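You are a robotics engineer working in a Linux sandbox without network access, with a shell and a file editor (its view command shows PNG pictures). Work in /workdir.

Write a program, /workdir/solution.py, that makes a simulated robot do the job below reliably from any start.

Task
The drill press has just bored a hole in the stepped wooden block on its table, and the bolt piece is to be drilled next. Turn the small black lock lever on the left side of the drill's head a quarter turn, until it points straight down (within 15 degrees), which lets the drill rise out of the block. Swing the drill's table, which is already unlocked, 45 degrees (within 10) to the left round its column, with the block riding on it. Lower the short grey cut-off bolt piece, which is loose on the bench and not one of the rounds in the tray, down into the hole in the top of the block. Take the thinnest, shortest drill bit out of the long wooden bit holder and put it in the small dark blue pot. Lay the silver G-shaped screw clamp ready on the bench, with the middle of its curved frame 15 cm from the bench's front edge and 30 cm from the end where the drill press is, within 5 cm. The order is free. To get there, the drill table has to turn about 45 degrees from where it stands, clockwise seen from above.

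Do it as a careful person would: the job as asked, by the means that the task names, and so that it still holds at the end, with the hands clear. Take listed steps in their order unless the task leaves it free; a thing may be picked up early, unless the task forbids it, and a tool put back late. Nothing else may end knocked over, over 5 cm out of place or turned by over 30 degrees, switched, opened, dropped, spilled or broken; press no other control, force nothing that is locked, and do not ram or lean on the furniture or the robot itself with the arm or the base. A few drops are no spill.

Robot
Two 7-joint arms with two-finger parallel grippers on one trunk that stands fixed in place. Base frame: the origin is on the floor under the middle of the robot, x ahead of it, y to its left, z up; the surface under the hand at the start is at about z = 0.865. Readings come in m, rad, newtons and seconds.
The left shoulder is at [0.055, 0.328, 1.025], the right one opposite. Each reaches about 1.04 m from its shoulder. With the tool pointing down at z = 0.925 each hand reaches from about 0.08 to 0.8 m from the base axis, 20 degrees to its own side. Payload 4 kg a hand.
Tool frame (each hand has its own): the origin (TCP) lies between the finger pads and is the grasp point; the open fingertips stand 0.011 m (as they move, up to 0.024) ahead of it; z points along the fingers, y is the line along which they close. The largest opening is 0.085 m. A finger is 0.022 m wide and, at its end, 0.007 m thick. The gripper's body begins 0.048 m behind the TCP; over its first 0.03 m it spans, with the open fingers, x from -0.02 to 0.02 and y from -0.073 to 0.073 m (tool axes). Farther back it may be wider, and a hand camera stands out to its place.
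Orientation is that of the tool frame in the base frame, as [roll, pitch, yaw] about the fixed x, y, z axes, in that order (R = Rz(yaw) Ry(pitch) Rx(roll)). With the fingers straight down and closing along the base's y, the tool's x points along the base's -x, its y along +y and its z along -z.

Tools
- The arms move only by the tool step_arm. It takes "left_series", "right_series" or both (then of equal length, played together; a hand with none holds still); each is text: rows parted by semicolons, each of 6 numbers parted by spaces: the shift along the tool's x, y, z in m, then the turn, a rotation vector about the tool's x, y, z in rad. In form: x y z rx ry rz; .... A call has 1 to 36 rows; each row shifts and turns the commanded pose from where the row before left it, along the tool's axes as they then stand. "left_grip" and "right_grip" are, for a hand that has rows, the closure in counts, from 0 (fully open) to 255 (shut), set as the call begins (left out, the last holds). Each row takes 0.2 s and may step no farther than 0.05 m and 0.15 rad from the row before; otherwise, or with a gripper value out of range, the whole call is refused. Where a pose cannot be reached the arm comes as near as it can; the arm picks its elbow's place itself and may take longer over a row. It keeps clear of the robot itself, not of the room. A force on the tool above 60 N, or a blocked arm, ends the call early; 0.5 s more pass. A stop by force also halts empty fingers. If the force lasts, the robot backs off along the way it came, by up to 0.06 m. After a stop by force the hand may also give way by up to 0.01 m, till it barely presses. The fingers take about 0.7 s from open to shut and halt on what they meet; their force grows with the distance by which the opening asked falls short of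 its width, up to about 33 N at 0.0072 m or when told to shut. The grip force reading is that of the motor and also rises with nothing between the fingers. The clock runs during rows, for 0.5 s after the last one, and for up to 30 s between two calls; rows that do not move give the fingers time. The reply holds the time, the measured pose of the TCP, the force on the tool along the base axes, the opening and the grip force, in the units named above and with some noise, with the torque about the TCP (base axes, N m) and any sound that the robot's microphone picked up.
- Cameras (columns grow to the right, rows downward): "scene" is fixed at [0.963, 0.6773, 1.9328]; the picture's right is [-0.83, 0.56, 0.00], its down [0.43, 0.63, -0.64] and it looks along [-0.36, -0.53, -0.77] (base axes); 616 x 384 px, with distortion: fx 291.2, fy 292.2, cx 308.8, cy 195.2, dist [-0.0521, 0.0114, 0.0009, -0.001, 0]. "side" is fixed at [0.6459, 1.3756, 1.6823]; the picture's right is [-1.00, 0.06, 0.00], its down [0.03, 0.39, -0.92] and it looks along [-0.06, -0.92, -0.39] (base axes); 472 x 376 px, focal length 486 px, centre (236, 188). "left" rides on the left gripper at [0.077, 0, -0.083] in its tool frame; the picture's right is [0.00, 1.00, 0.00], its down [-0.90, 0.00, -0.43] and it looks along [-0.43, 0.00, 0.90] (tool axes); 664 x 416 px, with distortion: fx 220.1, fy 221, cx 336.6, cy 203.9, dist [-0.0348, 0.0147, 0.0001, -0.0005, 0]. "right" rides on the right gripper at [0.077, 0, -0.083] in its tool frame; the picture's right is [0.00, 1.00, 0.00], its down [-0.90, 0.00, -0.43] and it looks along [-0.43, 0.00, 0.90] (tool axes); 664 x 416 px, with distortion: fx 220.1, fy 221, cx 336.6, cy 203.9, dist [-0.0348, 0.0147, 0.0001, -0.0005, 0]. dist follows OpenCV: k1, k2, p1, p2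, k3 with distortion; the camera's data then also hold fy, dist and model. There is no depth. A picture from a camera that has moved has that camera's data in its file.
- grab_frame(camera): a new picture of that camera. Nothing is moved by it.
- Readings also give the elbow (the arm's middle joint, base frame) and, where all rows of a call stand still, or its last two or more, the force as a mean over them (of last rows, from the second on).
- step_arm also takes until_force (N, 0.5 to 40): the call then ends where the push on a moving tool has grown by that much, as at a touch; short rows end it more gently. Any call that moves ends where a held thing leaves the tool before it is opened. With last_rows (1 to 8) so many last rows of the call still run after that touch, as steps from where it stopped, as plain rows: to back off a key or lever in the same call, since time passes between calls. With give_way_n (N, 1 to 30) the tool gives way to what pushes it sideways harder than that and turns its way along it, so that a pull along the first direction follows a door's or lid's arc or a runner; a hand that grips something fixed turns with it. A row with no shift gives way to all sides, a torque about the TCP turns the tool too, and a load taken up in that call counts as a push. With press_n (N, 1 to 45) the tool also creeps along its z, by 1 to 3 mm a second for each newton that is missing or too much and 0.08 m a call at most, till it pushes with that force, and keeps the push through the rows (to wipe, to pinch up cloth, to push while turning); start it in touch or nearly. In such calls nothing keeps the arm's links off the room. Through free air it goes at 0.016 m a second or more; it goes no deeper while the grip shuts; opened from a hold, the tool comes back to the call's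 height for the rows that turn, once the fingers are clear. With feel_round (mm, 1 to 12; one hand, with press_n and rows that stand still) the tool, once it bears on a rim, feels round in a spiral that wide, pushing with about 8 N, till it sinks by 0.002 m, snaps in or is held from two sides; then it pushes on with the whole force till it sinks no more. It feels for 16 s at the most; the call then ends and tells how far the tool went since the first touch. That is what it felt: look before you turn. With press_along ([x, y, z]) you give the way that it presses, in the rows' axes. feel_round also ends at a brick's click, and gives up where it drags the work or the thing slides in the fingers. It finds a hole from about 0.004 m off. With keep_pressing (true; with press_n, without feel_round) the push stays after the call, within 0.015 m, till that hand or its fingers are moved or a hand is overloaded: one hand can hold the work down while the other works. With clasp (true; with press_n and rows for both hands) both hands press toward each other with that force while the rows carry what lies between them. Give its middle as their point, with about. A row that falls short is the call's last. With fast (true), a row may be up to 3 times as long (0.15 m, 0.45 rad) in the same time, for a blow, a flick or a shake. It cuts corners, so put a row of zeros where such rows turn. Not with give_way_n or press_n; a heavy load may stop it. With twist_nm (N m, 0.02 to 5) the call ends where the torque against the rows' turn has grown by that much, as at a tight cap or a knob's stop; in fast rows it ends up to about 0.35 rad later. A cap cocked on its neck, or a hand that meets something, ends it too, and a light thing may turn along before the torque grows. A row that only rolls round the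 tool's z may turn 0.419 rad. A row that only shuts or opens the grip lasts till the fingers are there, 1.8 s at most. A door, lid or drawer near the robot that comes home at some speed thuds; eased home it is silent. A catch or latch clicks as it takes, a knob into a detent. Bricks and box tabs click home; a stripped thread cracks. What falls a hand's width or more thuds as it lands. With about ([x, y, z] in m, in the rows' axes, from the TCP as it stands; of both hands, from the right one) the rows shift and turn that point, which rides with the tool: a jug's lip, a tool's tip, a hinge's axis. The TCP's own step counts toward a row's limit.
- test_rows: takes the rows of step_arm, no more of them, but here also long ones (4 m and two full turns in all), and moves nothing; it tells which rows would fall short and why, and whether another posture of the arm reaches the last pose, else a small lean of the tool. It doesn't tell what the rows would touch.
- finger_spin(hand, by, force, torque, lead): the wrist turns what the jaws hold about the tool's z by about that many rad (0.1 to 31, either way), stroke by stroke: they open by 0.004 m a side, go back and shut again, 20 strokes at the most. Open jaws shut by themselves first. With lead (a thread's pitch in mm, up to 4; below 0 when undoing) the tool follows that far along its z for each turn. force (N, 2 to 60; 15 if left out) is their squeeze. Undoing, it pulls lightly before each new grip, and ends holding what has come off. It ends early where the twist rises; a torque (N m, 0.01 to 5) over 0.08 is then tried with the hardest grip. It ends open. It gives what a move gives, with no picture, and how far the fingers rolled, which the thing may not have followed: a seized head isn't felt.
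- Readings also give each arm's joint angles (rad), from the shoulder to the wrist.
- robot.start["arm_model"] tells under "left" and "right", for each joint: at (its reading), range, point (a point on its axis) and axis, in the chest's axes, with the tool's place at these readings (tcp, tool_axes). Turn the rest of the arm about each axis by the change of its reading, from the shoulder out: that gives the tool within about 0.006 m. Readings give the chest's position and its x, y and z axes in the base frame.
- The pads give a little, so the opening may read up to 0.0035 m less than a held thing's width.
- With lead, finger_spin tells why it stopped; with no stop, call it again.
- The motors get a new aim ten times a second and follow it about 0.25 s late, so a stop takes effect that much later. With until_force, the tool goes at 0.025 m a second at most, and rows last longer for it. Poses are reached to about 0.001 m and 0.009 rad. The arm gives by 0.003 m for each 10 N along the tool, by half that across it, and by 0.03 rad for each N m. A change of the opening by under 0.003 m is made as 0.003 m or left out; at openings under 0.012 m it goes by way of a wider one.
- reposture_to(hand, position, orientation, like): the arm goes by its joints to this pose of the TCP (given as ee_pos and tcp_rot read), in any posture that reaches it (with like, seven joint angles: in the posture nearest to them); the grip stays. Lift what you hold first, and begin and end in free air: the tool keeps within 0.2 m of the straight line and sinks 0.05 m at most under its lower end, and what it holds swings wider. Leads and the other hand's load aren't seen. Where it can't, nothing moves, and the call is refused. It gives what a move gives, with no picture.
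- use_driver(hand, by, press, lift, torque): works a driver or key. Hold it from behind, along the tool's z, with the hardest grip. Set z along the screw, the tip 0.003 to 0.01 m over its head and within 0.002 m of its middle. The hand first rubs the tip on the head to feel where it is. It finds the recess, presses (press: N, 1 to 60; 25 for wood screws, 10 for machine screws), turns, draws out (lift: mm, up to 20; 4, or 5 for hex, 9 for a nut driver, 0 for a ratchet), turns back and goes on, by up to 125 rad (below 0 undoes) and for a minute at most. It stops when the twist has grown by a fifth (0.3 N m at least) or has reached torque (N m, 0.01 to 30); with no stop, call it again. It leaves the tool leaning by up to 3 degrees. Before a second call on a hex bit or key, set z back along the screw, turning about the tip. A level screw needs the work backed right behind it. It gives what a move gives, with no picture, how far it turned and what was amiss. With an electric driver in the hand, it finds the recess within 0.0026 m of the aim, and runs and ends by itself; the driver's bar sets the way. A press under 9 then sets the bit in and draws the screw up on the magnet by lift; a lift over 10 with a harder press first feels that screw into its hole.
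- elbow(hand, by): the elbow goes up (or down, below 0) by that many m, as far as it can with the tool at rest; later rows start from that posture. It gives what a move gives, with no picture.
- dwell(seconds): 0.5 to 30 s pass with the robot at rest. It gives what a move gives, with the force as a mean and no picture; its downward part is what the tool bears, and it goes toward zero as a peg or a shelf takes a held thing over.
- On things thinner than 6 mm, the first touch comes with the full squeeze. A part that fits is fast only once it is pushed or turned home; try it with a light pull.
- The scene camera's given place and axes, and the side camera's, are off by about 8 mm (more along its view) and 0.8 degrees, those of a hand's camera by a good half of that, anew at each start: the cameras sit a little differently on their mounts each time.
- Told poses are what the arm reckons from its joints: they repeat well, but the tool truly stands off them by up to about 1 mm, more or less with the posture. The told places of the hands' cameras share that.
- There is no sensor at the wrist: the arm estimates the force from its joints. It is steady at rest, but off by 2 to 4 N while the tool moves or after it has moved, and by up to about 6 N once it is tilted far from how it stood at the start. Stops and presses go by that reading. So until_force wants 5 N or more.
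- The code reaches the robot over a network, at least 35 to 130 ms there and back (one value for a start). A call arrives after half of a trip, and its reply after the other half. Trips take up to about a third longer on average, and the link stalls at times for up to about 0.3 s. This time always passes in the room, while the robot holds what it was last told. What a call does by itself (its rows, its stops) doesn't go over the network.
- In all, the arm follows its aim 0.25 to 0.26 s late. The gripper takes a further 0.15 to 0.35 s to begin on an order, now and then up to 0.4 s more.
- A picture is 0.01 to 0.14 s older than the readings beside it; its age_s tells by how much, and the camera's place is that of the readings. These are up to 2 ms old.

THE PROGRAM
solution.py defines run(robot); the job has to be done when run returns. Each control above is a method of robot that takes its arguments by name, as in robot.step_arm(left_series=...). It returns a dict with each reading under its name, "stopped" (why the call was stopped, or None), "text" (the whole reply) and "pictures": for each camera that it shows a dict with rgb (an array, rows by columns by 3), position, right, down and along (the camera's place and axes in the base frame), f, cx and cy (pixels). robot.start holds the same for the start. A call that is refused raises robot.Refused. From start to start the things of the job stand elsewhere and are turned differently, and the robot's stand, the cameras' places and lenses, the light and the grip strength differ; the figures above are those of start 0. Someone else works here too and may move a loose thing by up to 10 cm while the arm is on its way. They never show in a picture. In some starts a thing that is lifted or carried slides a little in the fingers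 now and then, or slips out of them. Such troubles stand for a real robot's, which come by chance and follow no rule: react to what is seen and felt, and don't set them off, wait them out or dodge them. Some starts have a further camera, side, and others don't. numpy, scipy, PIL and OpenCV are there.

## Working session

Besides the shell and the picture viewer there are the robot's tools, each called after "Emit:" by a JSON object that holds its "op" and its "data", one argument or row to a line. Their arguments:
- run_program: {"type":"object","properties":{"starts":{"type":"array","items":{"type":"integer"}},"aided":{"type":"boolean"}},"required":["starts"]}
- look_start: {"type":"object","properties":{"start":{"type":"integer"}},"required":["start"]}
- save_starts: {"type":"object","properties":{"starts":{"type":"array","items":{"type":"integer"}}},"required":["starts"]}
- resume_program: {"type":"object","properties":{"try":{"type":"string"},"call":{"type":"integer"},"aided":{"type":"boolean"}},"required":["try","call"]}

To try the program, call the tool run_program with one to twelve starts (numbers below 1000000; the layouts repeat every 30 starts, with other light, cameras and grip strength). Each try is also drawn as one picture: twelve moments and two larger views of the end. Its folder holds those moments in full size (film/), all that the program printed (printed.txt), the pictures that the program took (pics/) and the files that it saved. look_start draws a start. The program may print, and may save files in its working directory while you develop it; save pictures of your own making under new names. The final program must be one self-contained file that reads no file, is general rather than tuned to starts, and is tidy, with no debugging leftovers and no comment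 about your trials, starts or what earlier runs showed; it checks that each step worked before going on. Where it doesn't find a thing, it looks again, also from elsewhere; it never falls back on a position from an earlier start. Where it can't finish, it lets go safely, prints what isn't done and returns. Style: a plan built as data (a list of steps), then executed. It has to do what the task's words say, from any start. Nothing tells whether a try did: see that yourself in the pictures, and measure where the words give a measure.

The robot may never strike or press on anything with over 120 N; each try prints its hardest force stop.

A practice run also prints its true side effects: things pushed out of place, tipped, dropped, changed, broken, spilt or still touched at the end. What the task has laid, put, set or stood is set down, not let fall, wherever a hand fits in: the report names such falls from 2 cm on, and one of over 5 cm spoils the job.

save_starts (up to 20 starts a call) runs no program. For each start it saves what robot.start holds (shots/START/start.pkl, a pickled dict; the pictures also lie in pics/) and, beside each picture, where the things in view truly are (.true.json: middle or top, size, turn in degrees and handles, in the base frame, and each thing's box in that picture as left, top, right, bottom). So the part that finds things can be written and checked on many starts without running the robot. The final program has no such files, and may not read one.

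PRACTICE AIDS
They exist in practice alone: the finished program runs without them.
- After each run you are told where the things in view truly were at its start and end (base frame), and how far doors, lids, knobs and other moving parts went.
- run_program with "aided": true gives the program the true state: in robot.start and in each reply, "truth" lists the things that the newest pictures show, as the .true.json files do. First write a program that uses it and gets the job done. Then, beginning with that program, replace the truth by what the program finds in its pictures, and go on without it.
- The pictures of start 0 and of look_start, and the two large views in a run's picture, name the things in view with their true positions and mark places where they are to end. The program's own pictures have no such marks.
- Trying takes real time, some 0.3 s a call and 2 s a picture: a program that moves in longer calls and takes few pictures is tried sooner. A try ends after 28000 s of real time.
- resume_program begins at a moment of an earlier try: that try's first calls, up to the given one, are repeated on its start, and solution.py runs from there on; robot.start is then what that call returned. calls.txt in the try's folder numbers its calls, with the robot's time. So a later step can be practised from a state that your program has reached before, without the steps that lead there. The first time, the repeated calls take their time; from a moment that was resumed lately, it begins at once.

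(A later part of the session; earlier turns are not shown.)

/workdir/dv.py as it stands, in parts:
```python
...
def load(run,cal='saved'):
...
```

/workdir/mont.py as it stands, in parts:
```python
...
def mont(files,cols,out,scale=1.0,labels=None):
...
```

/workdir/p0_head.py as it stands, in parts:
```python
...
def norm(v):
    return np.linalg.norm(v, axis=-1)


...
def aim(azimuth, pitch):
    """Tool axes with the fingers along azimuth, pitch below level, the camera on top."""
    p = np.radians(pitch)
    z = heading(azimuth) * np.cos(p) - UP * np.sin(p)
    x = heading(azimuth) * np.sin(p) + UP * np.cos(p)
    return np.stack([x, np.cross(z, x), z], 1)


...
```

```bash
cd /workdir && cat p3_cam.py p4_fit.py
```

```text
# ---------------------------------------------------------------- pictures

class Mount:
    """How a hand camera truly sits (a shift and a turn in its own axes), and how it shows the bench's wood."""

    def __init__(self):
        self.error = np.zeros(6)
        self.wood = None
        self.shots, self.matches = [], []

    def add(self, shot):
        """Keep a shot, and correct the camera's place by the grain that it shares with earlier ones."""
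        if self.wood is None:
            self.wood = wood_tint(shot)
        if len(self.matches) < 40:
            partners = sorted(self.shots, key=lambda old: norm(old.place - shot.place))
            for old in [old for old in partners if norm(old.place - shot.place) > 0.03][:4]:
                pixels = match_on_bench(old, shot)
                if len(pixels[0]) >= 8:
                    self.matches.append((old, shot, *pixels))
            if self.matches and self.matches[-1][1] is shot:
                self.calibrate()
        self.shots.append(shot)

    def calibrate(self):
        def misfit(values):
            self.error, z = values[:6], BENCH_HEIGHT + values[6]
            gaps = [(a.on_level(u, z) - b.on_level(v, z))[:, :2].ravel() for a, b, u, v in self.matches]
            return np.r_[np.arcsinh(np.concatenate(gaps) / 0.001), values / ([0.003] * 3 + [0.005] * 3 + [0.0002])]

        self.error = least_squares(misfit, np.r_[self.error, 0], x_scale=0.001).x[:6]


def layer(compute, kept=12):
    """An image that is derived from a shot; it is kept only for the few shots that were used last."""
    return property(lru_cache(kept)(compute))


class Shot:
    """A hand camera's picture, with the camera's lens and place."""

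    def __init__(self, picture, mount, tool, opening, blockers=()):
        self.pixels = np.array(picture["rgb"], np.uint8)
        self.mount, self.tool, self.opening, self.blockers = mount, tool, opening, blockers
        self.told_place = np.array(picture["position"], float)
        told = np.stack([picture["right"], picture["down"], picture["along"]], 1)
        self.told_axes = Rotation.from_matrix(told).as_matrix()
        self.focal = np.array([picture["f"], picture.get("fy", picture["f"])], float)
        self.centre = np.array([picture["cx"], picture["cy"]], float)
        self.lens = np.array(picture.get("dist", np.zeros(5)), float)

    rgb = property(lambda self: self.pixels.astype(np.float32))
    place = property(lambda self: self.told_place + self.told_axes @ self.mount.error[:3])
    axes = property(lambda self: self.told_axes @ turn(self.mount.error[3:]))

    def distort(self, flat):
        k1, k2, p1, p2, k3 = self.lens
        x, y = flat[..., 0], flat[..., 1]
        r2 = x * x + y * y
        radial = 1 + r2 * (k1 + r2 * (k2 + r2 * k3))
        return np.stack([x * radial + 2 * p1 * x * y + p2 * (r2 + 2 * x * x),
                         y * radial + 2 * p2 * x * y + p1 * (r2 + 2 * y * y)], -1)

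    def project(self, points):
        """Pixels (column, row) of points; far outside the picture for points behind the camera."""
        local = (np.asarray(points, float) - self.place) @ self.axes
        flat = np.where(local[..., 2:] > 0.005, local[..., :2] / np.maximum(local[..., 2:], 0.005), 3.0)
        return self.distort(np.clip(flat, -3, 3)) * self.focal + self.centre

    def rays(self, pixels):
        target = (np.asarray(pixels, float) - self.centre) / self.focal
        flat = target
        for _ in range(8):
            flat = np.clip(flat + target - self.distort(flat), -3, 3)
        return unit(np.concatenate([flat, np.ones_like(flat[..., :1])], -1)) @ self.axes.T

    def on_level(self, pixels, z):
        """Where the rays through these pixels meet the level z."""
        rays = self.rays(pixels)
        return self.place + rays * ((z - self.place[2]) / np.minimum(rays[..., 2:], -1e-3))

    def from_tool(self, points):
        return self.tool[0] + np.asarray(points, float) @ self.tool[1].T

    @partial(layer, kept=40)
    def free(self):
        """1 where the hand's own parts and the other arm leave the view free, else 0."""
        half, tip = self.opening / 2, fingertip_reach(self.opening)
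        parts = [corners((-0.0115, 0.0115), (half - 0.0005, half + 0.008), (tip + 0.001, tip - 0.04)),
                 corners((-0.01, 0.01), (half + 0.004, half + 0.015), (tip - 0.005, tip - 0.045)),
                 np.vstack([corners((-0.02, 0.02), (half, half + 0.03), (tip - 0.042,)),
                            corners((-0.02, 0.024), (0.004 + 0.3 * half, 0.078), (-0.066,))]),
                 corners((-0.03, 0.04), (0, 0.03), (-0.068, -0.075))]
        mask = np.ones(self.pixels.shape[:2], np.float32)
        for part, side in product(parts, (1, -1)):
            pixels = self.project(self.from_tool(part * [1, side, 1]))
            cv2.fillConvexPoly(mask, cv2.convexHull(np.round(pixels).astype(np.int32)), 0)
        for centre, radius in self.blockers:
            if (centre - self.place) @ self.axes[:, 2] > radius + 0.01:
                pixels = self.project(centre + radius * unit(corners(*[(-2, -1, 1, 2)] * 3)))
                cv2.fillConvexPoly(mask, cv2.convexHull(np.round(pixels).astype(np.int32)), 0)
        return cv2.erode(mask, np.ones((3, 3)), borderValue=0)

    @layer
    def light(self):
        """Logarithm of the brightness."""
        return np.log(self.rgb.mean(2) + 8)

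    @layer
    def tint(self):
        """Logarithms of red to green and of green to blue, less those of the bench's wood."""
        colour = np.log(cv2.GaussianBlur(self.rgb, (0, 0), 0.6) + 4)
        return colour[..., :2] - colour[..., 1:] - self.mount.wood

    @layer
    def grey(self):
        """0 for the colour of the bench's wood, near 1 for things without colour, more for blue."""
        return -self.tint.sum(2) / (0.75 * self.mount.wood.sum())

    steel = layer(lambda self: np.clip((self.grey - 0.2) / 0.5, 0, 1))
    blue = layer(lambda self: np.clip((self.grey - 1.25) / 0.3, 0, 1))
    red = layer(lambda self: np.clip((self.tint[..., 0] - 0.04) / 0.08, 0, 1) * (self.light > 3.3))

    @layer
    def wood(self):
        """How much a pixel looks like the bare bench, from 0 to 1."""
        off = np.hypot(self.tint[..., 0] / 0.16, np.minimum(self.tint[..., 1], 0) / 0.24)
        return np.exp(-off ** 4) * np.clip((self.light - 3.3) / 0.5, 0, 1)

    @layer
    def bright_wood(self):
        """Like wood, but without the bench's shaded sides."""
        usual = np.median(self.light[self.wood > 0.9]) if self.wood.max() > 0.9 else 0.0
        return self.wood * np.clip((self.light - usual + 0.8) / 0.3, 0, 1).astype(np.float32)

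    def darker(self, pixels, step):
        """How much darker a spot or line, narrower than so many pixels, is than its surroundings, from 0 to 1."""
        window = cv2.getStructuringElement(cv2.MORPH_ELLIPSE, (pixels, pixels))
        light = cv2.GaussianBlur(self.light, (0, 0), 0.4 + pixels / 45)
        return np.clip(cv2.morphologyEx(light, cv2.MORPH_BLACKHAT, window) / step, 0, 1)

    dark_spots = layer(lambda self: self.darker(27, 0.9))
    dark_lines = layer(lambda self: self.darker(9, 0.4))

    @partial(layer, kept=40)
    def odd(self):
        """How much a pixel stands out from its surroundings, in brightness or by lack of colour, from 0 to 1."""
        open_view = np.where(self.free[..., None] > 0, self.pixels, cv2.medianBlur(self.pixels, 151))
        change = np.log((self.rgb + 6) / (cv2.medianBlur(open_view, 41) + np.float32(6)))
        return np.clip(1.7 * np.abs(change.mean(2)) + 3 * np.maximum(change[..., 2] - change[..., 0], 0) - 0.4, 0, 1)

    metal = layer(lambda self: self.steel * self.odd)

    @layer
    def edges(self):
        """Products xx, xy, yy of the slopes of brightness and tint."""
        layers = cv2.GaussianBlur(np.dstack([self.light, 0.8 * self.tint * np.clip(self.light - 3, 0, 1)[..., None]]),
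                                  (0, 0), 0.7)
        x, y = (cv2.Scharr(layers, -1, *order, scale=1 / 32) for order in ((1, 0), (0, 1)))
        return np.dstack([(x * x).sum(2), (x * y).sum(2), (y * y).sum(2)])

    def sample(self, image, points):
        """The image's values where these points show, and whether they are in view."""
        pixels = self.project(points).astype(np.float32)
        shape, count = pixels.shape[:-1], pixels.size // 2
        pixels = np.resize(pixels, (count // 1024 + 1, 1024, 2))
        values, seen = (cv2.remap(source, pixels, None, cv2.INTER_LINEAR) for source in (image, self.free))
        return (values.reshape(-1, *image.shape[2:])[:count].reshape(shape + image.shape[2:]),
                (seen.ravel()[:count] > 0.99).reshape(shape))


class Retake(Shot):
    """A shot from where an earlier one was taken. Only what has changed since counts as odd."""

    def __init__(self, shot, earlier):
        vars(self).update(vars(shot), earlier=earlier)

    @layer
    def odd(self):
        new, old = (cv2.GaussianBlur(shot.light, (0, 0), 0.8) for shot in (self, self.earlier))
        warp = cv2.findTransformECC(new, old, np.eye(2, 3, dtype=np.float32), cv2.MOTION_AFFINE,
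                                    (cv2.TERM_CRITERIA_COUNT, 30, 0), self.free.astype(np.uint8), 5)[1]
        old = cv2.warpAffine(old, warp, new.shape[::-1], flags=cv2.INTER_LINEAR | cv2.WARP_INVERSE_MAP)
        old += np.median(new - old)
        change = np.maximum(new - cv2.dilate(old, None), cv2.erode(old, None) - new)
        return np.clip(cv2.morphologyEx(change, cv2.MORPH_CLOSE, np.ones((5, 5))) / 0.12 - 0.3, 0, 1)


def wood_tint(shot):
    """The most common tint among the bright, warm pixels of a picture of the bench."""
    colour = np.log(cv2.GaussianBlur(shot.rgb, (0, 0), 1.5) + 4)
    tint = (colour[..., :2] - colour[..., 1:])[(shot.free > 0) & (colour[..., 0] > 4.2)]
    warm = tint[tint.sum(1) > 0.5]
    if len(warm) < 2000:
        raise Trouble("a hand's camera shows no wooden bench")
    return np.median(warm, 0).astype(np.float32)


def match_on_bench(first, second):
    """Pixel pairs at which two shots show the same spot of the bench's grain."""
    spacing, z = 0.0015, BENCH_HEIGHT
    middle = (first.place + second.place) / 2
    points = lattice(middle - (0.3, 0.5, 0), middle + (0.55, 0.5, 0), spacing, z)
    images, usable = [], np.ones(points.shape[:2], bool)
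    for shot in (first, second):
        light, seen = shot.sample(shot.light, points)
        detail = cv2.GaussianBlur(light, (0, 0), 1.3) - cv2.GaussianBlur(light, (0, 0), 7)
        images.append(np.clip(128 + 900 * detail, 0, 255).astype(np.uint8))
        steep = (shot.place[2] - z) / norm(points - shot.place) > 0.5
        bare = shot.sample(shot.wood, points)[0] > 0.3
        usable &= cv2.blur((seen & steep & bare).astype(np.float32), (45, 45)) > 0.96
    spots = cv2.goodFeaturesToTrack(images[0], 150, 0.01, 14, mask=usable.astype(np.uint8), blockSize=15)
    if spots is None:
        return np.zeros((0, 2)), np.zeros((0, 2))
    moved = cv2.calcOpticalFlowPyrLK(*images, spots, None, winSize=(29, 29), maxLevel=2)[0]
    spots, moved = spots[:, 0], moved[:, 0]
    patches = [[cv2.getRectSubPix(image, (29, 29), spot) for spot in at] for image, at in zip(images, (spots, moved))]
    alike = np.array([cv2.matchTemplate(a, b, cv2.TM_CCOEFF_NORMED)[0, 0] for a, b in zip(*patches)]) > 0.7
    return tuple(shot.project(points[0, 0] + spacing * np.c_[at[alike, ::-1], np.zeros(alike.sum())])
                 for shot, at in ((first, spots), (second, moved)))


# ---------------------------------------------------------------- finding shapes in pictures
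#
# A pattern tells how a thing looks. It is a list of (layer, weight, points): the points, given in the
# thing's frame, show where that layer of a Shot is 1 if the weight is positive, and 0 if it is negative.

def evidence(shots, name, points):
    """From 1 where all the shots show this layer at these points to -1 where none does; near shots count more."""
    total, weights = 0.0, 0.0
    for shot in shots:
        values, seen = shot.sample(getattr(shot, name), points)
        weight = seen * np.minimum(0.16 / ((points - shot.place) ** 2).sum(-1), 2)
        total, weights = total + weight * (2 * values - 1), weights + weight
    return total / np.maximum(weights, 0.5)


def search(shots, pattern, middle, reach, spacing, yaws=(0.0,), count=1):
    """The best places for a pattern within reach (in x and y) of the middle, as pairs of score and frame."""
    half = int(max(norm(points[:, :2]).max() for _, _, points in pattern) / spacing) + 2
    margin = np.array(reach) + half * spacing
    ground = lattice(middle[:2] - margin, middle[:2] + margin, spacing, middle[2])
    whole = sum(abs(weight) for _, weight, _ in pattern)
    levels = {}
    for name, weight, points in pattern:
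        for z in set(points[:, 2]):
            levels.setdefault((name, z), []).append((weight / whole / len(points), points[points[:, 2] == z]))
    images = {(name, z): evidence(shots, name, ground + z * UP).astype(np.float32) for name, z in levels}
    ground, best, best_yaw = ground[half:-half, half:-half], -np.inf, 0.0
    for yaw in yaws:
        score = 0.0
        for level, parts in levels.items():
            kernel = np.zeros((2 * half + 1, 2 * half + 1), np.float32)
            for weight, points in parts:
                cells = np.round(points @ about_up(yaw).T / spacing).astype(int) + half
                np.add.at(kernel, (cells[:, 0], cells[:, 1]), weight)
            score = score + cv2.filter2D(images[level], -1, kernel)[half:-half, half:-half]
        best, best_yaw = np.maximum(score, best), np.where(score > best, yaw, best_yaw)
    peaks = np.argwhere(best == ndimage.maximum_filter(best, int(0.03 / spacing)))
    peaks = map(tuple, peaks[np.argsort(-best[tuple(peaks.T)])[:count]])
    return [(float(best[at]), Frame(ground[at].copy(), float(best_yaw[at]))) for at in peaks]


def visible_edges(shot, solids, screens=()):
    """Points on the solids' edges that nothing hides from this shot, and the normals of those edges in it."""
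    points, directions = (np.vstack(part) for part in zip(*(solid.outline(shot.place) for solid in solids)))
    sight = points[:, None] + unit(shot.place - points)[:, None] * np.geomspace(0.003, 0.3, 24)[:, None]
    hidden = norm(sight - points[:, None]) < norm(shot.place - points)[:, None]
    hidden &= np.min([solid.distance(sight) for solid in (*solids, *screens)], 0) < -0.001
    shown = ~hidden.any(1) & shot.sample(shot.light, points)[1]
    along = shot.project(points[shown] + 1e-4 * directions[shown]) - shot.project(points[shown])
    return points[shown], unit(along[:, ::-1] * [1, -1] + 1e-9)


def edge_strength(shot, points, normals):
    """How clearly an edge with these normals runs through each of the points, from 0 to 1."""
    products = shot.sample(shot.edges, points)[0]
    x, y = normals.T
    slope = np.sqrt(np.maximum((products * np.c_[x * x - y * y, 4 * x * y, y * y - x * x]).sum(-1), 0))
    return slope / (slope + 0.08)


def climb(score, spread, rounds=10, count=120):
    """The change, of about this spread in each part, that scores best, and its score."""
    random, best, spread = np.random.default_rng(0), np.zeros(len(spread)), np.array(spread, float)
    for done in range(rounds):
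        trials = best + spread * random.normal(size=(count * (1 if done else 4), len(spread)))
        trials[0] = best
        values = score(trials)
        elite = trials[np.argsort(-values)[:8]]
        best, spread = elite[0], 0.3 * spread + 0.6 * np.sqrt(((elite - elite[0]) ** 2).mean(0))
    return best, float(values.max())


def fit(shots, frame, spread, solids=(), pattern=(), screens=()):
    """Shift and turn a frame till the edges of the solids on it, and its pattern, match the shots.

    The spread tells how far off x, y, z and yaw may be. Gives the score, 1 at most, and the new frame.
    """
    views = [(shot, *visible_edges(shot, solids, screens)) for shot in shots] if solids else []
    whole = sum(abs(weight) for _, weight, _ in pattern) + bool(solids)

    def score(changes):
        turns = np.swapaxes(turn(np.radians(changes[:, 3:]) * UP), 1, 2)

        def carry(points):
            return (points - frame.origin) @ turns + frame.origin + changes[:, None, :3]

        total = np.zeros(len(changes))
        for shot, points, normals in views:
            total += edge_strength(shot, carry(points), normals).sum(1) / max(sum(len(view[1]) for view in views), 10)
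        for name, weight, points in pattern:
            total += weight * evidence(shots, name, carry(frame.to_base(points))).mean(1)
        return total / whole

    change, value = climb(score, spread)
    return value, replace(frame, origin=frame.origin + change[:3], yaw=frame.yaw + change[3])


def sharpness(shots, solids, screens=()):
    """How well the edges of solids show in the shots, from 0 to 1."""
    strengths = [edge_strength(shot, *visible_edges(shot, solids, screens)) for shot in shots]
    return float(np.concatenate(strengths).sum() / max(sum(map(len, strengths)), 10))


def silhouette(shots, solid):
    """How well a rod stands out in the shots while nothing close round it does, 1 at most."""
    radius, half = solid.rounding, (solid.high[2] - solid.low[2]) / 2
    middle, axis = solid.middle, solid.frame.axes[:, 2]
    total, weights = 0.0, 1e-6
    for shot in shots:
        sight, distance = unit(middle - shot.place), norm(middle - shot.place)
        side = unit(np.cross(axis, sight) + 1e-9)
        plane = np.array([np.cross(sight, side), side, sight])
        reach = half * abs(axis @ plane[0]) + radius * abs(axis @ sight)
        x, y = np.array([reach, radius]) + 0.001 + 2.5 * distance / shot.focal[0]
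        body = corners(np.linspace(-0.8, 0.8, 9) * reach, (-0.4 * radius, 0.4 * radius), (0,))
        inside, body_seen = shot.sample(shot.odd, middle + body @ plane)
        around, seen = shot.sample(shot.odd, middle + border(x, y, 0, 0.001) @ plane)
        weight = body_seen.all() * seen.mean() / distance ** 2
        total, weights = total + weight * (inside.mean() - 2 * (seen * around ** 2).mean()), weights + weight
    return total / weights


def presence(shots, solid):
    """How much anything stands out in the shots along the axis of a rod, or close beside it, from 0 to 1."""
    shots = sorted(shots, key=lambda shot: norm(shot.place - solid.middle))[:20]
    lines = corners((0,), (-0.002, 0, 0.002), np.linspace(solid.low[2], solid.high[2], 12))
    return float(evidence(shots, "odd", solid.frame.to_base(lines)).reshape(3, -1).mean(1).max() + 1) / 2


def likeness(shot, pattern, frame):
    """How well those parts of a pattern match that are in view, from -1 to 1."""
    total, in_view = 0.0, 0.0
    for name, weight, points in pattern:
        values, seen = shot.sample(getattr(shot, name), frame.to_base(points))
        total, in_view = total + weight * ((2 * values - 1) * seen).mean(), in_view + abs(weight) * seen.mean()
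    return total / max(in_view, 0.25 * sum(abs(weight) for _, weight, _ in pattern))


@dataclass
class Kind:
    """How to know a thing: its pattern, its solids in a frame, their least scores, and the steps of a search."""
    pattern: list
    solids: object
    least: tuple
    spacing: float
    yaws: tuple = (0.0,)
    fallen: bool = False

    spread = property(lambda self: (self.spacing, self.spacing, 0, max(np.diff(self.yaws), default=0) / 2))

    def refine(self, shots, frame):
        """Correct a frame that is nearly right; gives the scores of pattern and edges too."""
        score, frame = fit(shots, frame, self.spread, pattern=self.pattern) if self.pattern else (1.0, frame)
        edges, frame = fit(shots, frame, self.spread, self.solids(frame)) if self.solids else (1.0, frame)
        return (score, edges), frame

    def candidates(self, shots, middle, reach, count=3, yaw=0.0):
        """The likeliest frames within reach of the middle, each with how far it passes the least scores."""
        found = []
        for _, frame in search(shots, self.pattern, middle, np.broadcast_to(reach, 2), self.spacing,
                               yaw + np.array(self.yaws), count):
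            scores, frame = self.refine(shots, replace(frame, fallen=self.fallen))
            surplus = [score - least for score, least in zip(scores, self.least)]
            found.append((min(surplus) + 0.1 * sum(surplus) * bool(self.solids), frame))
        return sorted(found, key=lambda pair: -pair[0])

    def recheck(self, shot, frame):
        """The corrected frame, if a close shot that may show only a part of the thing still shows it there."""
        (_, edges, *_), frame = self.refine([shot], frame)
        score = likeness(shot, self.pattern, frame) if self.pattern else sharpness([shot], self.solids(frame)[:1])
        return frame if score > self.least[0] - 0.15 and (not self.solids or edges > self.least[1] - 0.1) else None


class SmallRod(Kind):
    """A kind whose silhouette is scored too, and whose pattern keeps the fit off its shadow's edges."""

    def refine(self, shots, frame):
        score, frame = fit(shots, frame, self.spread, pattern=self.pattern)
        frame = fit(shots, frame, self.spread, self.solids(frame), self.pattern)[1]
        return (score, sharpness(shots, self.solids(frame)), silhouette(shots, *self.solids(frame))), frame
```

```bash
cd /workdir && cat dev.py driver.py t52.py; cat drops.json; cat mont.py; cat runs/070_start234/pics/1157_left.json
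```

```text
import json,pickle,sys,time,os,traceback
import numpy as np
import dv
from dv import *
np.set_printoptions(precision=4,suppress=True,linewidth=200)
def patch(robot):
    if 'arm_model' not in robot.start: robot.start['arm_model']=pickle.load(open('/workdir/shots/0/start.pkl','rb'))['arm_model']
CN=[0,0]; LOGF=['log.txt']
def LOG(*a):
    with open(LOGF[0],'a') as f: print('[%d %.0fs]'%(CN[0],CN[1]),*a,file=f)
def wrapf(owner,name,fmt):
    f=getattr(owner,name) if not isinstance(owner,dict) else owner[name]
    def g(*a,**k):
        t=time.process_time(); r=f(*a,**k)
        try:
            m=fmt(r,*a,**k)
            if m: LOG('  '+name,m,'cpu%.1f'%(time.process_time()-t))
        except Exception as e: LOG('logerr',name,repr(e))
        return r
    if isinstance(owner,dict): owner[name]=g
    else: setattr(owner,name,g)
NAMES=dict(bolt='cut-off bolt piece',pot='dip pot',clamp='rusty screw clamp',bit='3 mm drill bit',block='holding block bore',holder='3 mm drill bit',head='quill lock lever',table='drill table',drill='drill table')
WATCH={'cut-off bolt piece':'bolt','dip pot':'pot','rusty screw clamp':'clamp','3 mm drill bit':'bit','holding block bore':'block'}
LAST={}; TRACK=[False]
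def watch(c,r):
    if 'truth' in r: c.truth={t['name']:t for t in r['truth']}
    for t in r.get('truth',()):
        n=WATCH.get(t['name'])
        if not n: continue
        p=np.array(t.get('centre',t.get('top'))); held=next((a for a in c.arms.values() if a.hold and a.hold.name==n),None)
        if held: LOG('  HELD',n,(((p-held.place)@held.axes)*1000).round(0),'vs foot',((p-held.foot)*1000).round(0),'tilt',t.get('tilt'),'yaw',t.get('yaw'),'w %.4f'%held.opening,'T',held.read('torque').round(2) if n=='clamp' else '')
        elif n in LAST and norm(p-LAST[n])>0.005: LOG('  MOVED',n,LAST[n],'->',p,'tilt',t.get('tilt'),'yaw',t.get('yaw'))
        LAST[n]=p
class Spy:
    def __init__(s,robot): s.robot=robot; s.start=robot.start; s.Refused=robot.Refused; s.cell=None
    def __getattr__(s,control):
        def f(**a):
            c=s.cell; CN[0]+=1
            try: r=getattr(s.robot,control)(**a)
            except s.Refused as e: LOG('REFUSED',control,str(e)[:150]); raise
            if 't' in r: CN[1]=r['t']; c.reading=r
            watch(c,r)
            if control in('step_arm','reposture_to'):
                h='left' if 'left_series' in a or a.get('hand')=='left' else 'right'; arm=c.arms[h]
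                ex={k:v for k,v in r.items() if not k.startswith(('left_','right_','chest')) and 'allow a turn' not in k and k not in('t','stopped','text','pictures','truth','arm_model','stops so far')}
                LOG(control[:4],h[0],arm.place.round(4),'F',arm.read('force').round(1),'w %.4f f%.0f'%(arm.opening,arm.read('finger_force')),{k:v for k,v in a.items() if k not in('left_series','right_series','hand','position','like','orientation','press_along')} or '',r['stopped'] or '',ex or '')
                if TRACK[0] and arm.hold: CN[0]+=1; watch(c,s.robot.grab_frame(camera=h))
            return r
        return f
_init=Cell.__init__
def init(self,robot):
    spy=Spy(robot); spy.cell=self; _init(self,spy)
Cell.__init__=init
def vs(job,name,f):
    t=(getattr(job.cell,'truth',None) or {}).get(NAMES[name])
    if not t: return ''
    if name=='head': return 'true pivot %s now %s'%(t['pivot'],t['now'])
    if name in('table','drill'): return 'err %s now %s'%(((f.origin-t['pivot'])[:2]*1000).round(1),t['now'])
    p=np.array(t.get('centre',t.get('top'))); return 'err %s true %s yaw %s tilt %s'%(((f.origin-p)[:2]*1000).round(1),p,t.get('yaw'),t.get('tilt'))
def azp(ax): return 'az %.0f p %.0f'%(bearing(np.cross(UP,ax[:,1])),np.degrees(np.arctan2(-ax[2,2],ax[2,0])))
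wrapf(Scene,'note',lambda r,j,n,f:'%s %s %.1f %s %s'%(n,f.origin,f.yaw,'FALLEN' if f.fallen else '',vs(j,n,f)))
wrapf(Scene,'sightings',lambda r,j,n,sh,m,re:'%s n=%d '%(n,len(sh))+' '.join('%.2f@%s%s'%(a,b.origin.round(3),'F'*b.fallen) for a,b in r[:3]))
wrapf(Arm,'reach',lambda r,a,w,l:'%s %d ways %s cost %.1f q %s'%(a.hand[0],len(w),azp(r.poses[-1][1]),r.cost,a.q.round(1)))
wrapf(Arm,'reposture',lambda r,a,w,l:'REPOSTURE '+a.hand)
wrapf(Job,'best_hold',lambda r,j,n,*a:'%s %s'%(n,r and (r[0].hand,r[1].pitch,round(r[1].cost,1))))
wrapf(Scene,'see_head',lambda r,j:'lever %s up %s'%(j.lever_angle,j.drill_is_up))
wrapf(dv.__dict__,'collar_height',lambda r,*a:'%.3f'%r)
wrapf(dv.__dict__,'likeness',lambda r,*a:'%.2f'%r)
for _n in('is_over_pot','shows_bit','shows_bolt'): wrapf(dv.__dict__,_n,lambda r,*a:str(r))
wrapf(Kind,'recheck',lambda r,*a:'ok' if r else 'FAILED')
wrapf(dv.__dict__,'fit',lambda r,sh,f,sp,solids=(),pattern=(),screens=():'%.2f d=%s %.1f'%(r[0],((r[1].origin-f.origin)*1000).round(1),r[1].yaw-f.yaw) if sys._getframe(3).f_code.co_name!='candidates' else None)
_look=Arm.look
def look(self):
    s=_look(self); c=self.cell; fr=sys._getframe(1)
    tag=[]
    while fr and fr.f_code.co_name not in('run','do'): tag.append(fr.f_code.co_name); fr=fr.f_back
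    tag='/'.join(t for t in tag[::-1] if t not in('g','observe','<listcomp>','execute','know'))
    pic=dict(rgb=s.rgb.astype(np.uint8),position=s.told_place,right=s.told_axes[:,0],down=s.told_axes[:,1],along=s.told_axes[:,2],f=s.focal[0],fy=s.focal[1],cx=s.centre[0],cy=s.centre[1],dist=s.lens)
    with open('shots.pkl','ab') as f: pickle.dump((self.hand,pic,self.place,self.axes,self.opening,s.blockers,getattr(c,'truth',None),'%d %s'%(CN[0],tag),self.mount.error.copy()),f)
    LOG('look',tag); return s
Arm.look=look
_plan=dv.plan
def logged_plan(job):
    steps=_plan(job)
    for s in steps:
        def do(f=s.do,n=s.name):
            LOG('=====',n)
            try: f()
            except Trouble as e: LOG('TROUBLE',e); raise
            except Exception: LOG('CRASH',traceback.format_exc()); raise
        s.do=do
    rec=job.recover
    def recover():
        try: rec()
        except Exception: LOG('RECOVER FAILED',traceback.format_exc()); raise
    job.recover=recover
    return steps
dv.plan=logged_plan

# ---- practice only: let a held thing fall at chosen places, to test the recovery
DROPS={}
def next_drops():
    import fcntl
    try:
        with open('/workdir/drops.json','r+') as f:
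            fcntl.flock(f,fcntl.LOCK_EX); q=json.load(f); d=q.pop(0) if q else {}; f.seek(0); f.truncate(); json.dump(q,f)
    except FileNotFoundError: d={}
    DROPS.clear(); DROPS.update(d); LOG('DROPS',d); return d
_pick=Job.pick
def pick(job,name,later):
    arm=_pick(job,name,later)
    if DROPS.get(name):
        ref,x,y,z,*lean=DROPS[name].pop(0); p=job.at[ref].to_base((x,y,z)); LOG('DROPPING',name,ref,p,lean)
        if lean:
            Rl=turn(np.radians(25)*heading(lean[0]+90)); ps=[Rl@aim(az,arm.hold.pitch) for az in range(-30,31,10)]; ps=[(p-a@arm.hold.foot,a) for a in ps]
            w=arm.reach([Way([raised(q,0.04),q]) for q in ps],Limits(0.016,('bench','clutter','holder'),arm.hold)); arm.glide(w.poses[1],pace=0.005)
            arm.step([np.zeros(6)]*3,0.016); arm.step([np.r_[0,0,-0.02,0,0,0]]*3); arm.step([np.zeros(6)]*5,0)
        arm.reach([Way([arm.hold.pose(p,az,t)]) for az in range(0,360,15) for t in((0,) if arm.hold.can_stand else (90,))],Limits(0.03,(),arm.hold))
        arm.step([np.zeros(6)]*3,0.03); arm.step([np.zeros(6)]*5,0)
    return arm
Job.pick=pick
def run(robot,only=None):
    d=next_drops(); job=Job(robot); steps=dv.plan(job)
    if d:
        for s in steps: s.tries+=sum(len(v) for k,v in d.items() if k!='only')
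    if d.get('only'): steps=[s for s in steps if s.name.split()[0] in d['only']]
    u=execute(steps,job.recover); import resource; LOG('rss',resource.getrusage(resource.RUSAGE_SELF).ru_maxrss//1024,'cpu',time.process_time()); print('undone',u)
import sys,os; sys.path.insert(0,'/workdir')
import dev
def run(robot):
    dev.TRACK[0]=False
    dev.run(robot)
"""map of where a fallen bit can be taken: t52.py LAYOUT"""
import sys,tr
from dv import *
import dv
from multiprocessing import Pool
class R:
    def __init__(s,n): s.start=tr.start(n)
def mk(M,n):
    T=tr.truth(n); j=M.Job(R(n)); B=j.at['bench']=M.Frame(np.array([0.2,-0.38,0.865])+shift_of(n)); j.cell.room.update(M.bench_room(B)); d=B.moved((0.581,0.08,0))
    j.note('drill',d); j.note('table',d); j.note_head(d); j.note_block_under_drill(); j.note('holder',B.moved((0.71,0.816,0)))
    j.note('pot',M.Frame(at_height(T['dip pot']['centre'],0.865))); j.note('clamp',M.Frame(at_height(T['rusty screw clamp']['centre'],0.865),T['rusty screw clamp']['yaw']+90))
    j.at['bit']=j.at['holder']; j.cell.parked.add(j.cell.arms['right']); return j
def one(a):
    n,dx,dy,yaw=a
    j=mk(dv,n); H=j.at['holder']
    if dx>-0.027-0.0015-0.0305*abs(np.cos(np.radians(yaw))) and dy<0.03 and dx<0: return ' # '
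    j.note('bit',Frame(H.to_base((dx,dy,0)),yaw,fallen=True))
    arm=j.cell.arms['left']; c=[]
    for h in HOLDS['bit'][1]:
        w,l=j.taking(h); r=arm.rank(w,replace(l,alone=True))
        if r: c.append(r[0][0])
    return '%3.0f'%min(c) if c else ' . '
if __name__=='__main__':
    n=int(sys.argv[1]); dy=float(sys.argv[2]); j=mk(dv,n); print(j.at['holder'].origin, j.cell.arms['left'].chain.arm_length, j.cell.arms['left'].chain.hand_length)
    yaws=range(0,180,15); dxs=(-0.032,-0.04,-0.048,-0.056,-0.065,-0.08,-0.1,-0.13)
    with Pool(4) as p: out=p.map(one,[(n,dx,dy,y) for dx in dxs for y in yaws])
    print('dx     '+' '.join('%3d'%y for y in yaws))
    for i,dx in enumerate(dxs): print('%6.3f'%dx,' '.join(out[i*12:i*12+12]))
[]import sys,cv2,numpy as np
def mont(files,cols,out,scale=1.0,labels=None):
    ims=[cv2.imread(f) if isinstance(f,str) else f for f in files]
    ims=[cv2.resize(i,None,fx=scale,fy=scale,interpolation=cv2.INTER_CUBIC if scale>1 else cv2.INTER_AREA) if scale!=1 else i.copy() for i in ims]
    h=max(i.shape[0] for i in ims); w=max(i.shape[1] for i in ims)
    rows=(len(ims)+cols-1)//cols
    M=np.zeros((rows*h,cols*w,3),np.uint8)
    for k,i in enumerate(ims):
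        lab=labels[k] if labels else (files[k][-32:] if isinstance(files[k],str) else '')
        cv2.putText(i,str(lab),(3,12),cv2.FONT_HERSHEY_SIMPLEX,0.4,(0,255,255),1)
        M[k//cols*h:k//cols*h+i.shape[0],k%cols*w:k%cols*w+i.shape[1]]=i
    cv2.imwrite(out,M)
if __name__=='__main__':
    mont(sys.argv[4:],int(sys.argv[2]),sys.argv[1],float(sys.argv[3]))
{"position": [0.55, -0.1552, 1.2312], "right": [-0.4811, -0.8766, -0.0034], "down": [-0.774, 0.4265, -0.4681], "along": [0.4118, -0.2226, -0.8837], "f": 220.1, "cx": 336.6, "cy": 203.9, "fy": 221.0, "dist": [-0.0348, 0.0147, 0.0001, -0.0005, 0], "model": "radial", "age_s": 0.098}
```

```bash
cd /workdir && cat > t53.py <<'EOF'
"""t53.py RUNDIR x y z lo hi: aim points of a try's pictures and crops of one place"""
import sys,glob,json,cv2,numpy as np
from mont import mont
d=sys.argv[1]; p=np.array(list(map(float,sys.argv[2:5]))); lo,hi=map(int,sys.argv[5:7]); far=float(sys.argv[7]) if len(sys.argv)>7 else 0.4
ims=[];labs=[];out=[]
for f in sorted(glob.glob(d+'/pics/*.json'),key=lambda f:int(f.split('/')[-1].split('_')[0])):
    n=int(f.split('/')[-1].split('_')[0])
    if ('left' not in f and 'right' not in f) or not lo<=n<=hi: continue
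    c=json.load(open(f)); a=np.array(c['along']); aim=np.array(c['position'])+a*(0.885-c['position'][2])/min(a[2],-1e-3)
    out.append('%d%s(%.2f,%.2f|%.2f)'%(n,f.split('_')[-1][0],aim[0],aim[1],c['position'][2]))
    v=p-c['position']; l=np.array([v@c['right'],v@c['down'],v@c['along']])
    if np.linalg.norm(v)<far and l[2]>0.6*np.linalg.norm(v):
        x=l[:2]/l[2]; r2=x@x; u=x*(1+c['dist'][0]*r2+c['dist'][1]*r2*r2)*c['f']+[c['cx'],c['cy']]; r=int(0.05/l[2]*c['f'])
        if not(0<u[0]<664 and 0<u[1]<416): continue
        im=cv2.getRectSubPix(cv2.imread(f[:-4]+'png'),(2*r,2*r),tuple(map(float,u)))
        ims.append(cv2.resize(im,(160,160),interpolation=cv2.INTER_CUBIC)); labs.append('%d %.2f'%(n,np.linalg.norm(v)))
print(' '.join(out)); print(len(ims))
if ims: mont(ims[:48],8,'v.png',1,labs)
EOF
python3 t53.py runs/070_start234 0.546 -0.143 0.87 100 700
```

```text
100r(0.27,-0.02|1.13) 121l(0.73,-0.21|1.22) 125l(0.69,-0.18|1.20) 131l(0.30,-0.01|1.07) 134l(0.29,-0.04|1.01) 145l(0.73,-0.22|1.22) 150l(0.69,-0.18|1.20) 158r(0.64,-0.12|1.26) 162r(0.64,-0.13|1.26) 167r(0.57,-0.22|1.17) 171r(0.56,-0.20|1.16) 176r(0.61,-0.16|1.09) 180r(0.60,-0.12|1.09) 187l(0.32,-0.06|1.15) 191l(0.32,0.17|1.15) 196l(0.32,0.42|1.16) 200l(0.57,-0.06|1.15) 204l(0.57,0.17|1.15) 209l(0.57,0.42|1.15) 213l(0.81,-0.08|1.20) 217l(0.82,0.17|1.15) 222l(0.82,0.42|1.15) 227l(0.95,0.36|1.14) 231l(0.95,0.38|1.14) 235l(0.77,-0.12|1.26) 238l(0.77,-0.12|1.26) 243l(0.63,-0.16|1.13) 247l(0.62,-0.15|1.14) 251l(0.52,-0.16|1.15) 255l(0.52,-0.14|1.15) 260l(0.62,-0.28|1.17) 264l(0.62,-0.27|1.17) 268l(0.71,-0.24|1.23) 272l(0.68,-0.23|1.31) 277l(0.57,-0.21|1.17) 281l(0.56,-0.20|1.18) 285l(0.73,-0.22|1.22) 289l(0.69,-0.18|1.20) 294l(0.64,-0.12|1.26) 298l(0.64,-0.12|1.26) 304r(0.61,-0.15|1.09) 310r(0.60,-0.11|1.09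) 316l(0.32,-0.08|1.16) 321l(0.32,0.17|1.16) 325l(0.31,0.42|1.20) 329l(0.57,-0.08|1.15) 333l(0.57,0.17|1.15) 337l(0.57,0.42|1.15) 341l(0.81,-0.08|1.20) 346l(0.82,0.17|1.15) 350l(0.82,0.42|1.15) 355l(0.64,-0.23|1.17) 358l(0.64,-0.23|1.17) 362l(0.73,-0.21|1.22) 366l(0.69,-0.18|1.20) 370l(0.71,-0.24|1.23) 374l(0.68,-0.23|1.31) 379l(0.57,-0.20|1.17) 383l(0.56,-0.20|1.18) 387l(0.65,-0.24|1.12) 397l(0.65,-0.21|1.13) 407r(0.53,-0.17|1.09) 415r(0.51,-0.13|1.08) 422l(0.32,-0.08|1.16) 426l(0.32,0.17|1.16) 431l(0.32,0.42|1.16) 435l(0.57,-0.08|1.15) 439l(0.57,0.17|1.15) 444l(0.57,0.42|1.15) 451l(0.81,-0.08|1.20) 455l(0.82,0.17|1.15) 459l(0.82,0.42|1.15) 464l(0.63,-0.24|1.17) 468l(0.63,-0.24|1.17) 475l(0.73,-0.22|1.22) 479l(0.69,-0.18|1.20) 483l(0.72,-0.23|1.23) 487l(0.68,-0.23|1.31) 492l(0.57,-0.21|1.17) 496l(0.56,-0.20|1.18) 500l(0.71,-0.24|1.23) 504l(0.68,-0.23|1.31) 509l(0.65,-0.24|1.12) 513l(0.65,-0.21|1.16) 524r(0.53,-0.17|1.09) 532r(0.51,-0.13|1.08) 540l(0.32,-0.08|1.16) 544l(0.32,0.17|1.16) 548l(0.31,0.42|1.20) 552l(0.57,-0.08|1.15) 556l(0.57,0.17|1.15) 560l(0.57,0.42|1.15) 564l(0.81,-0.08|1.20) 568l(0.82,0.17|1.15) 572l(0.82,0.42|1.15) 577l(0.64,-0.28|1.17) 581l(0.64,-0.27|1.17) 585l(0.68,-0.23|1.31) 588l(0.68,-0.23|1.31) 593l(0.57,-0.20|1.17) 596l(0.57,-0.20|1.17) 600l(0.64,-0.23|1.17) 604l(0.63,-0.24|1.17) 609l(0.73,-0.21|1.22) 613l(0.69,-0.18|1.19) 617l(0.71,-0.23|1.23) 621l(0.68,-0.23|1.31) 625l(0.57,-0.21|1.17) 629l(0.56,-0.20|1.18) 633l(0.71,-0.24|1.23) 637l(0.68,-0.23|1.31) 643l(0.65,-0.24|1.12) 647l(0.65,-0.21|1.17) 656r(0.53,-0.17|1.08) 663r(0.52,-0.13|1.08) 671l(0.32,-0.08|1.16) 675l(0.32,0.17|1.16) 679l(0.31,0.42|1.20) 683l(0.57,-0.08|1.15) 687l(0.57,0.17|1.15) 691l(0.57,0.42|1.15) 695l(0.81,-0.08|1.20) 699l(0.82,0.17|1.15)
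79
```

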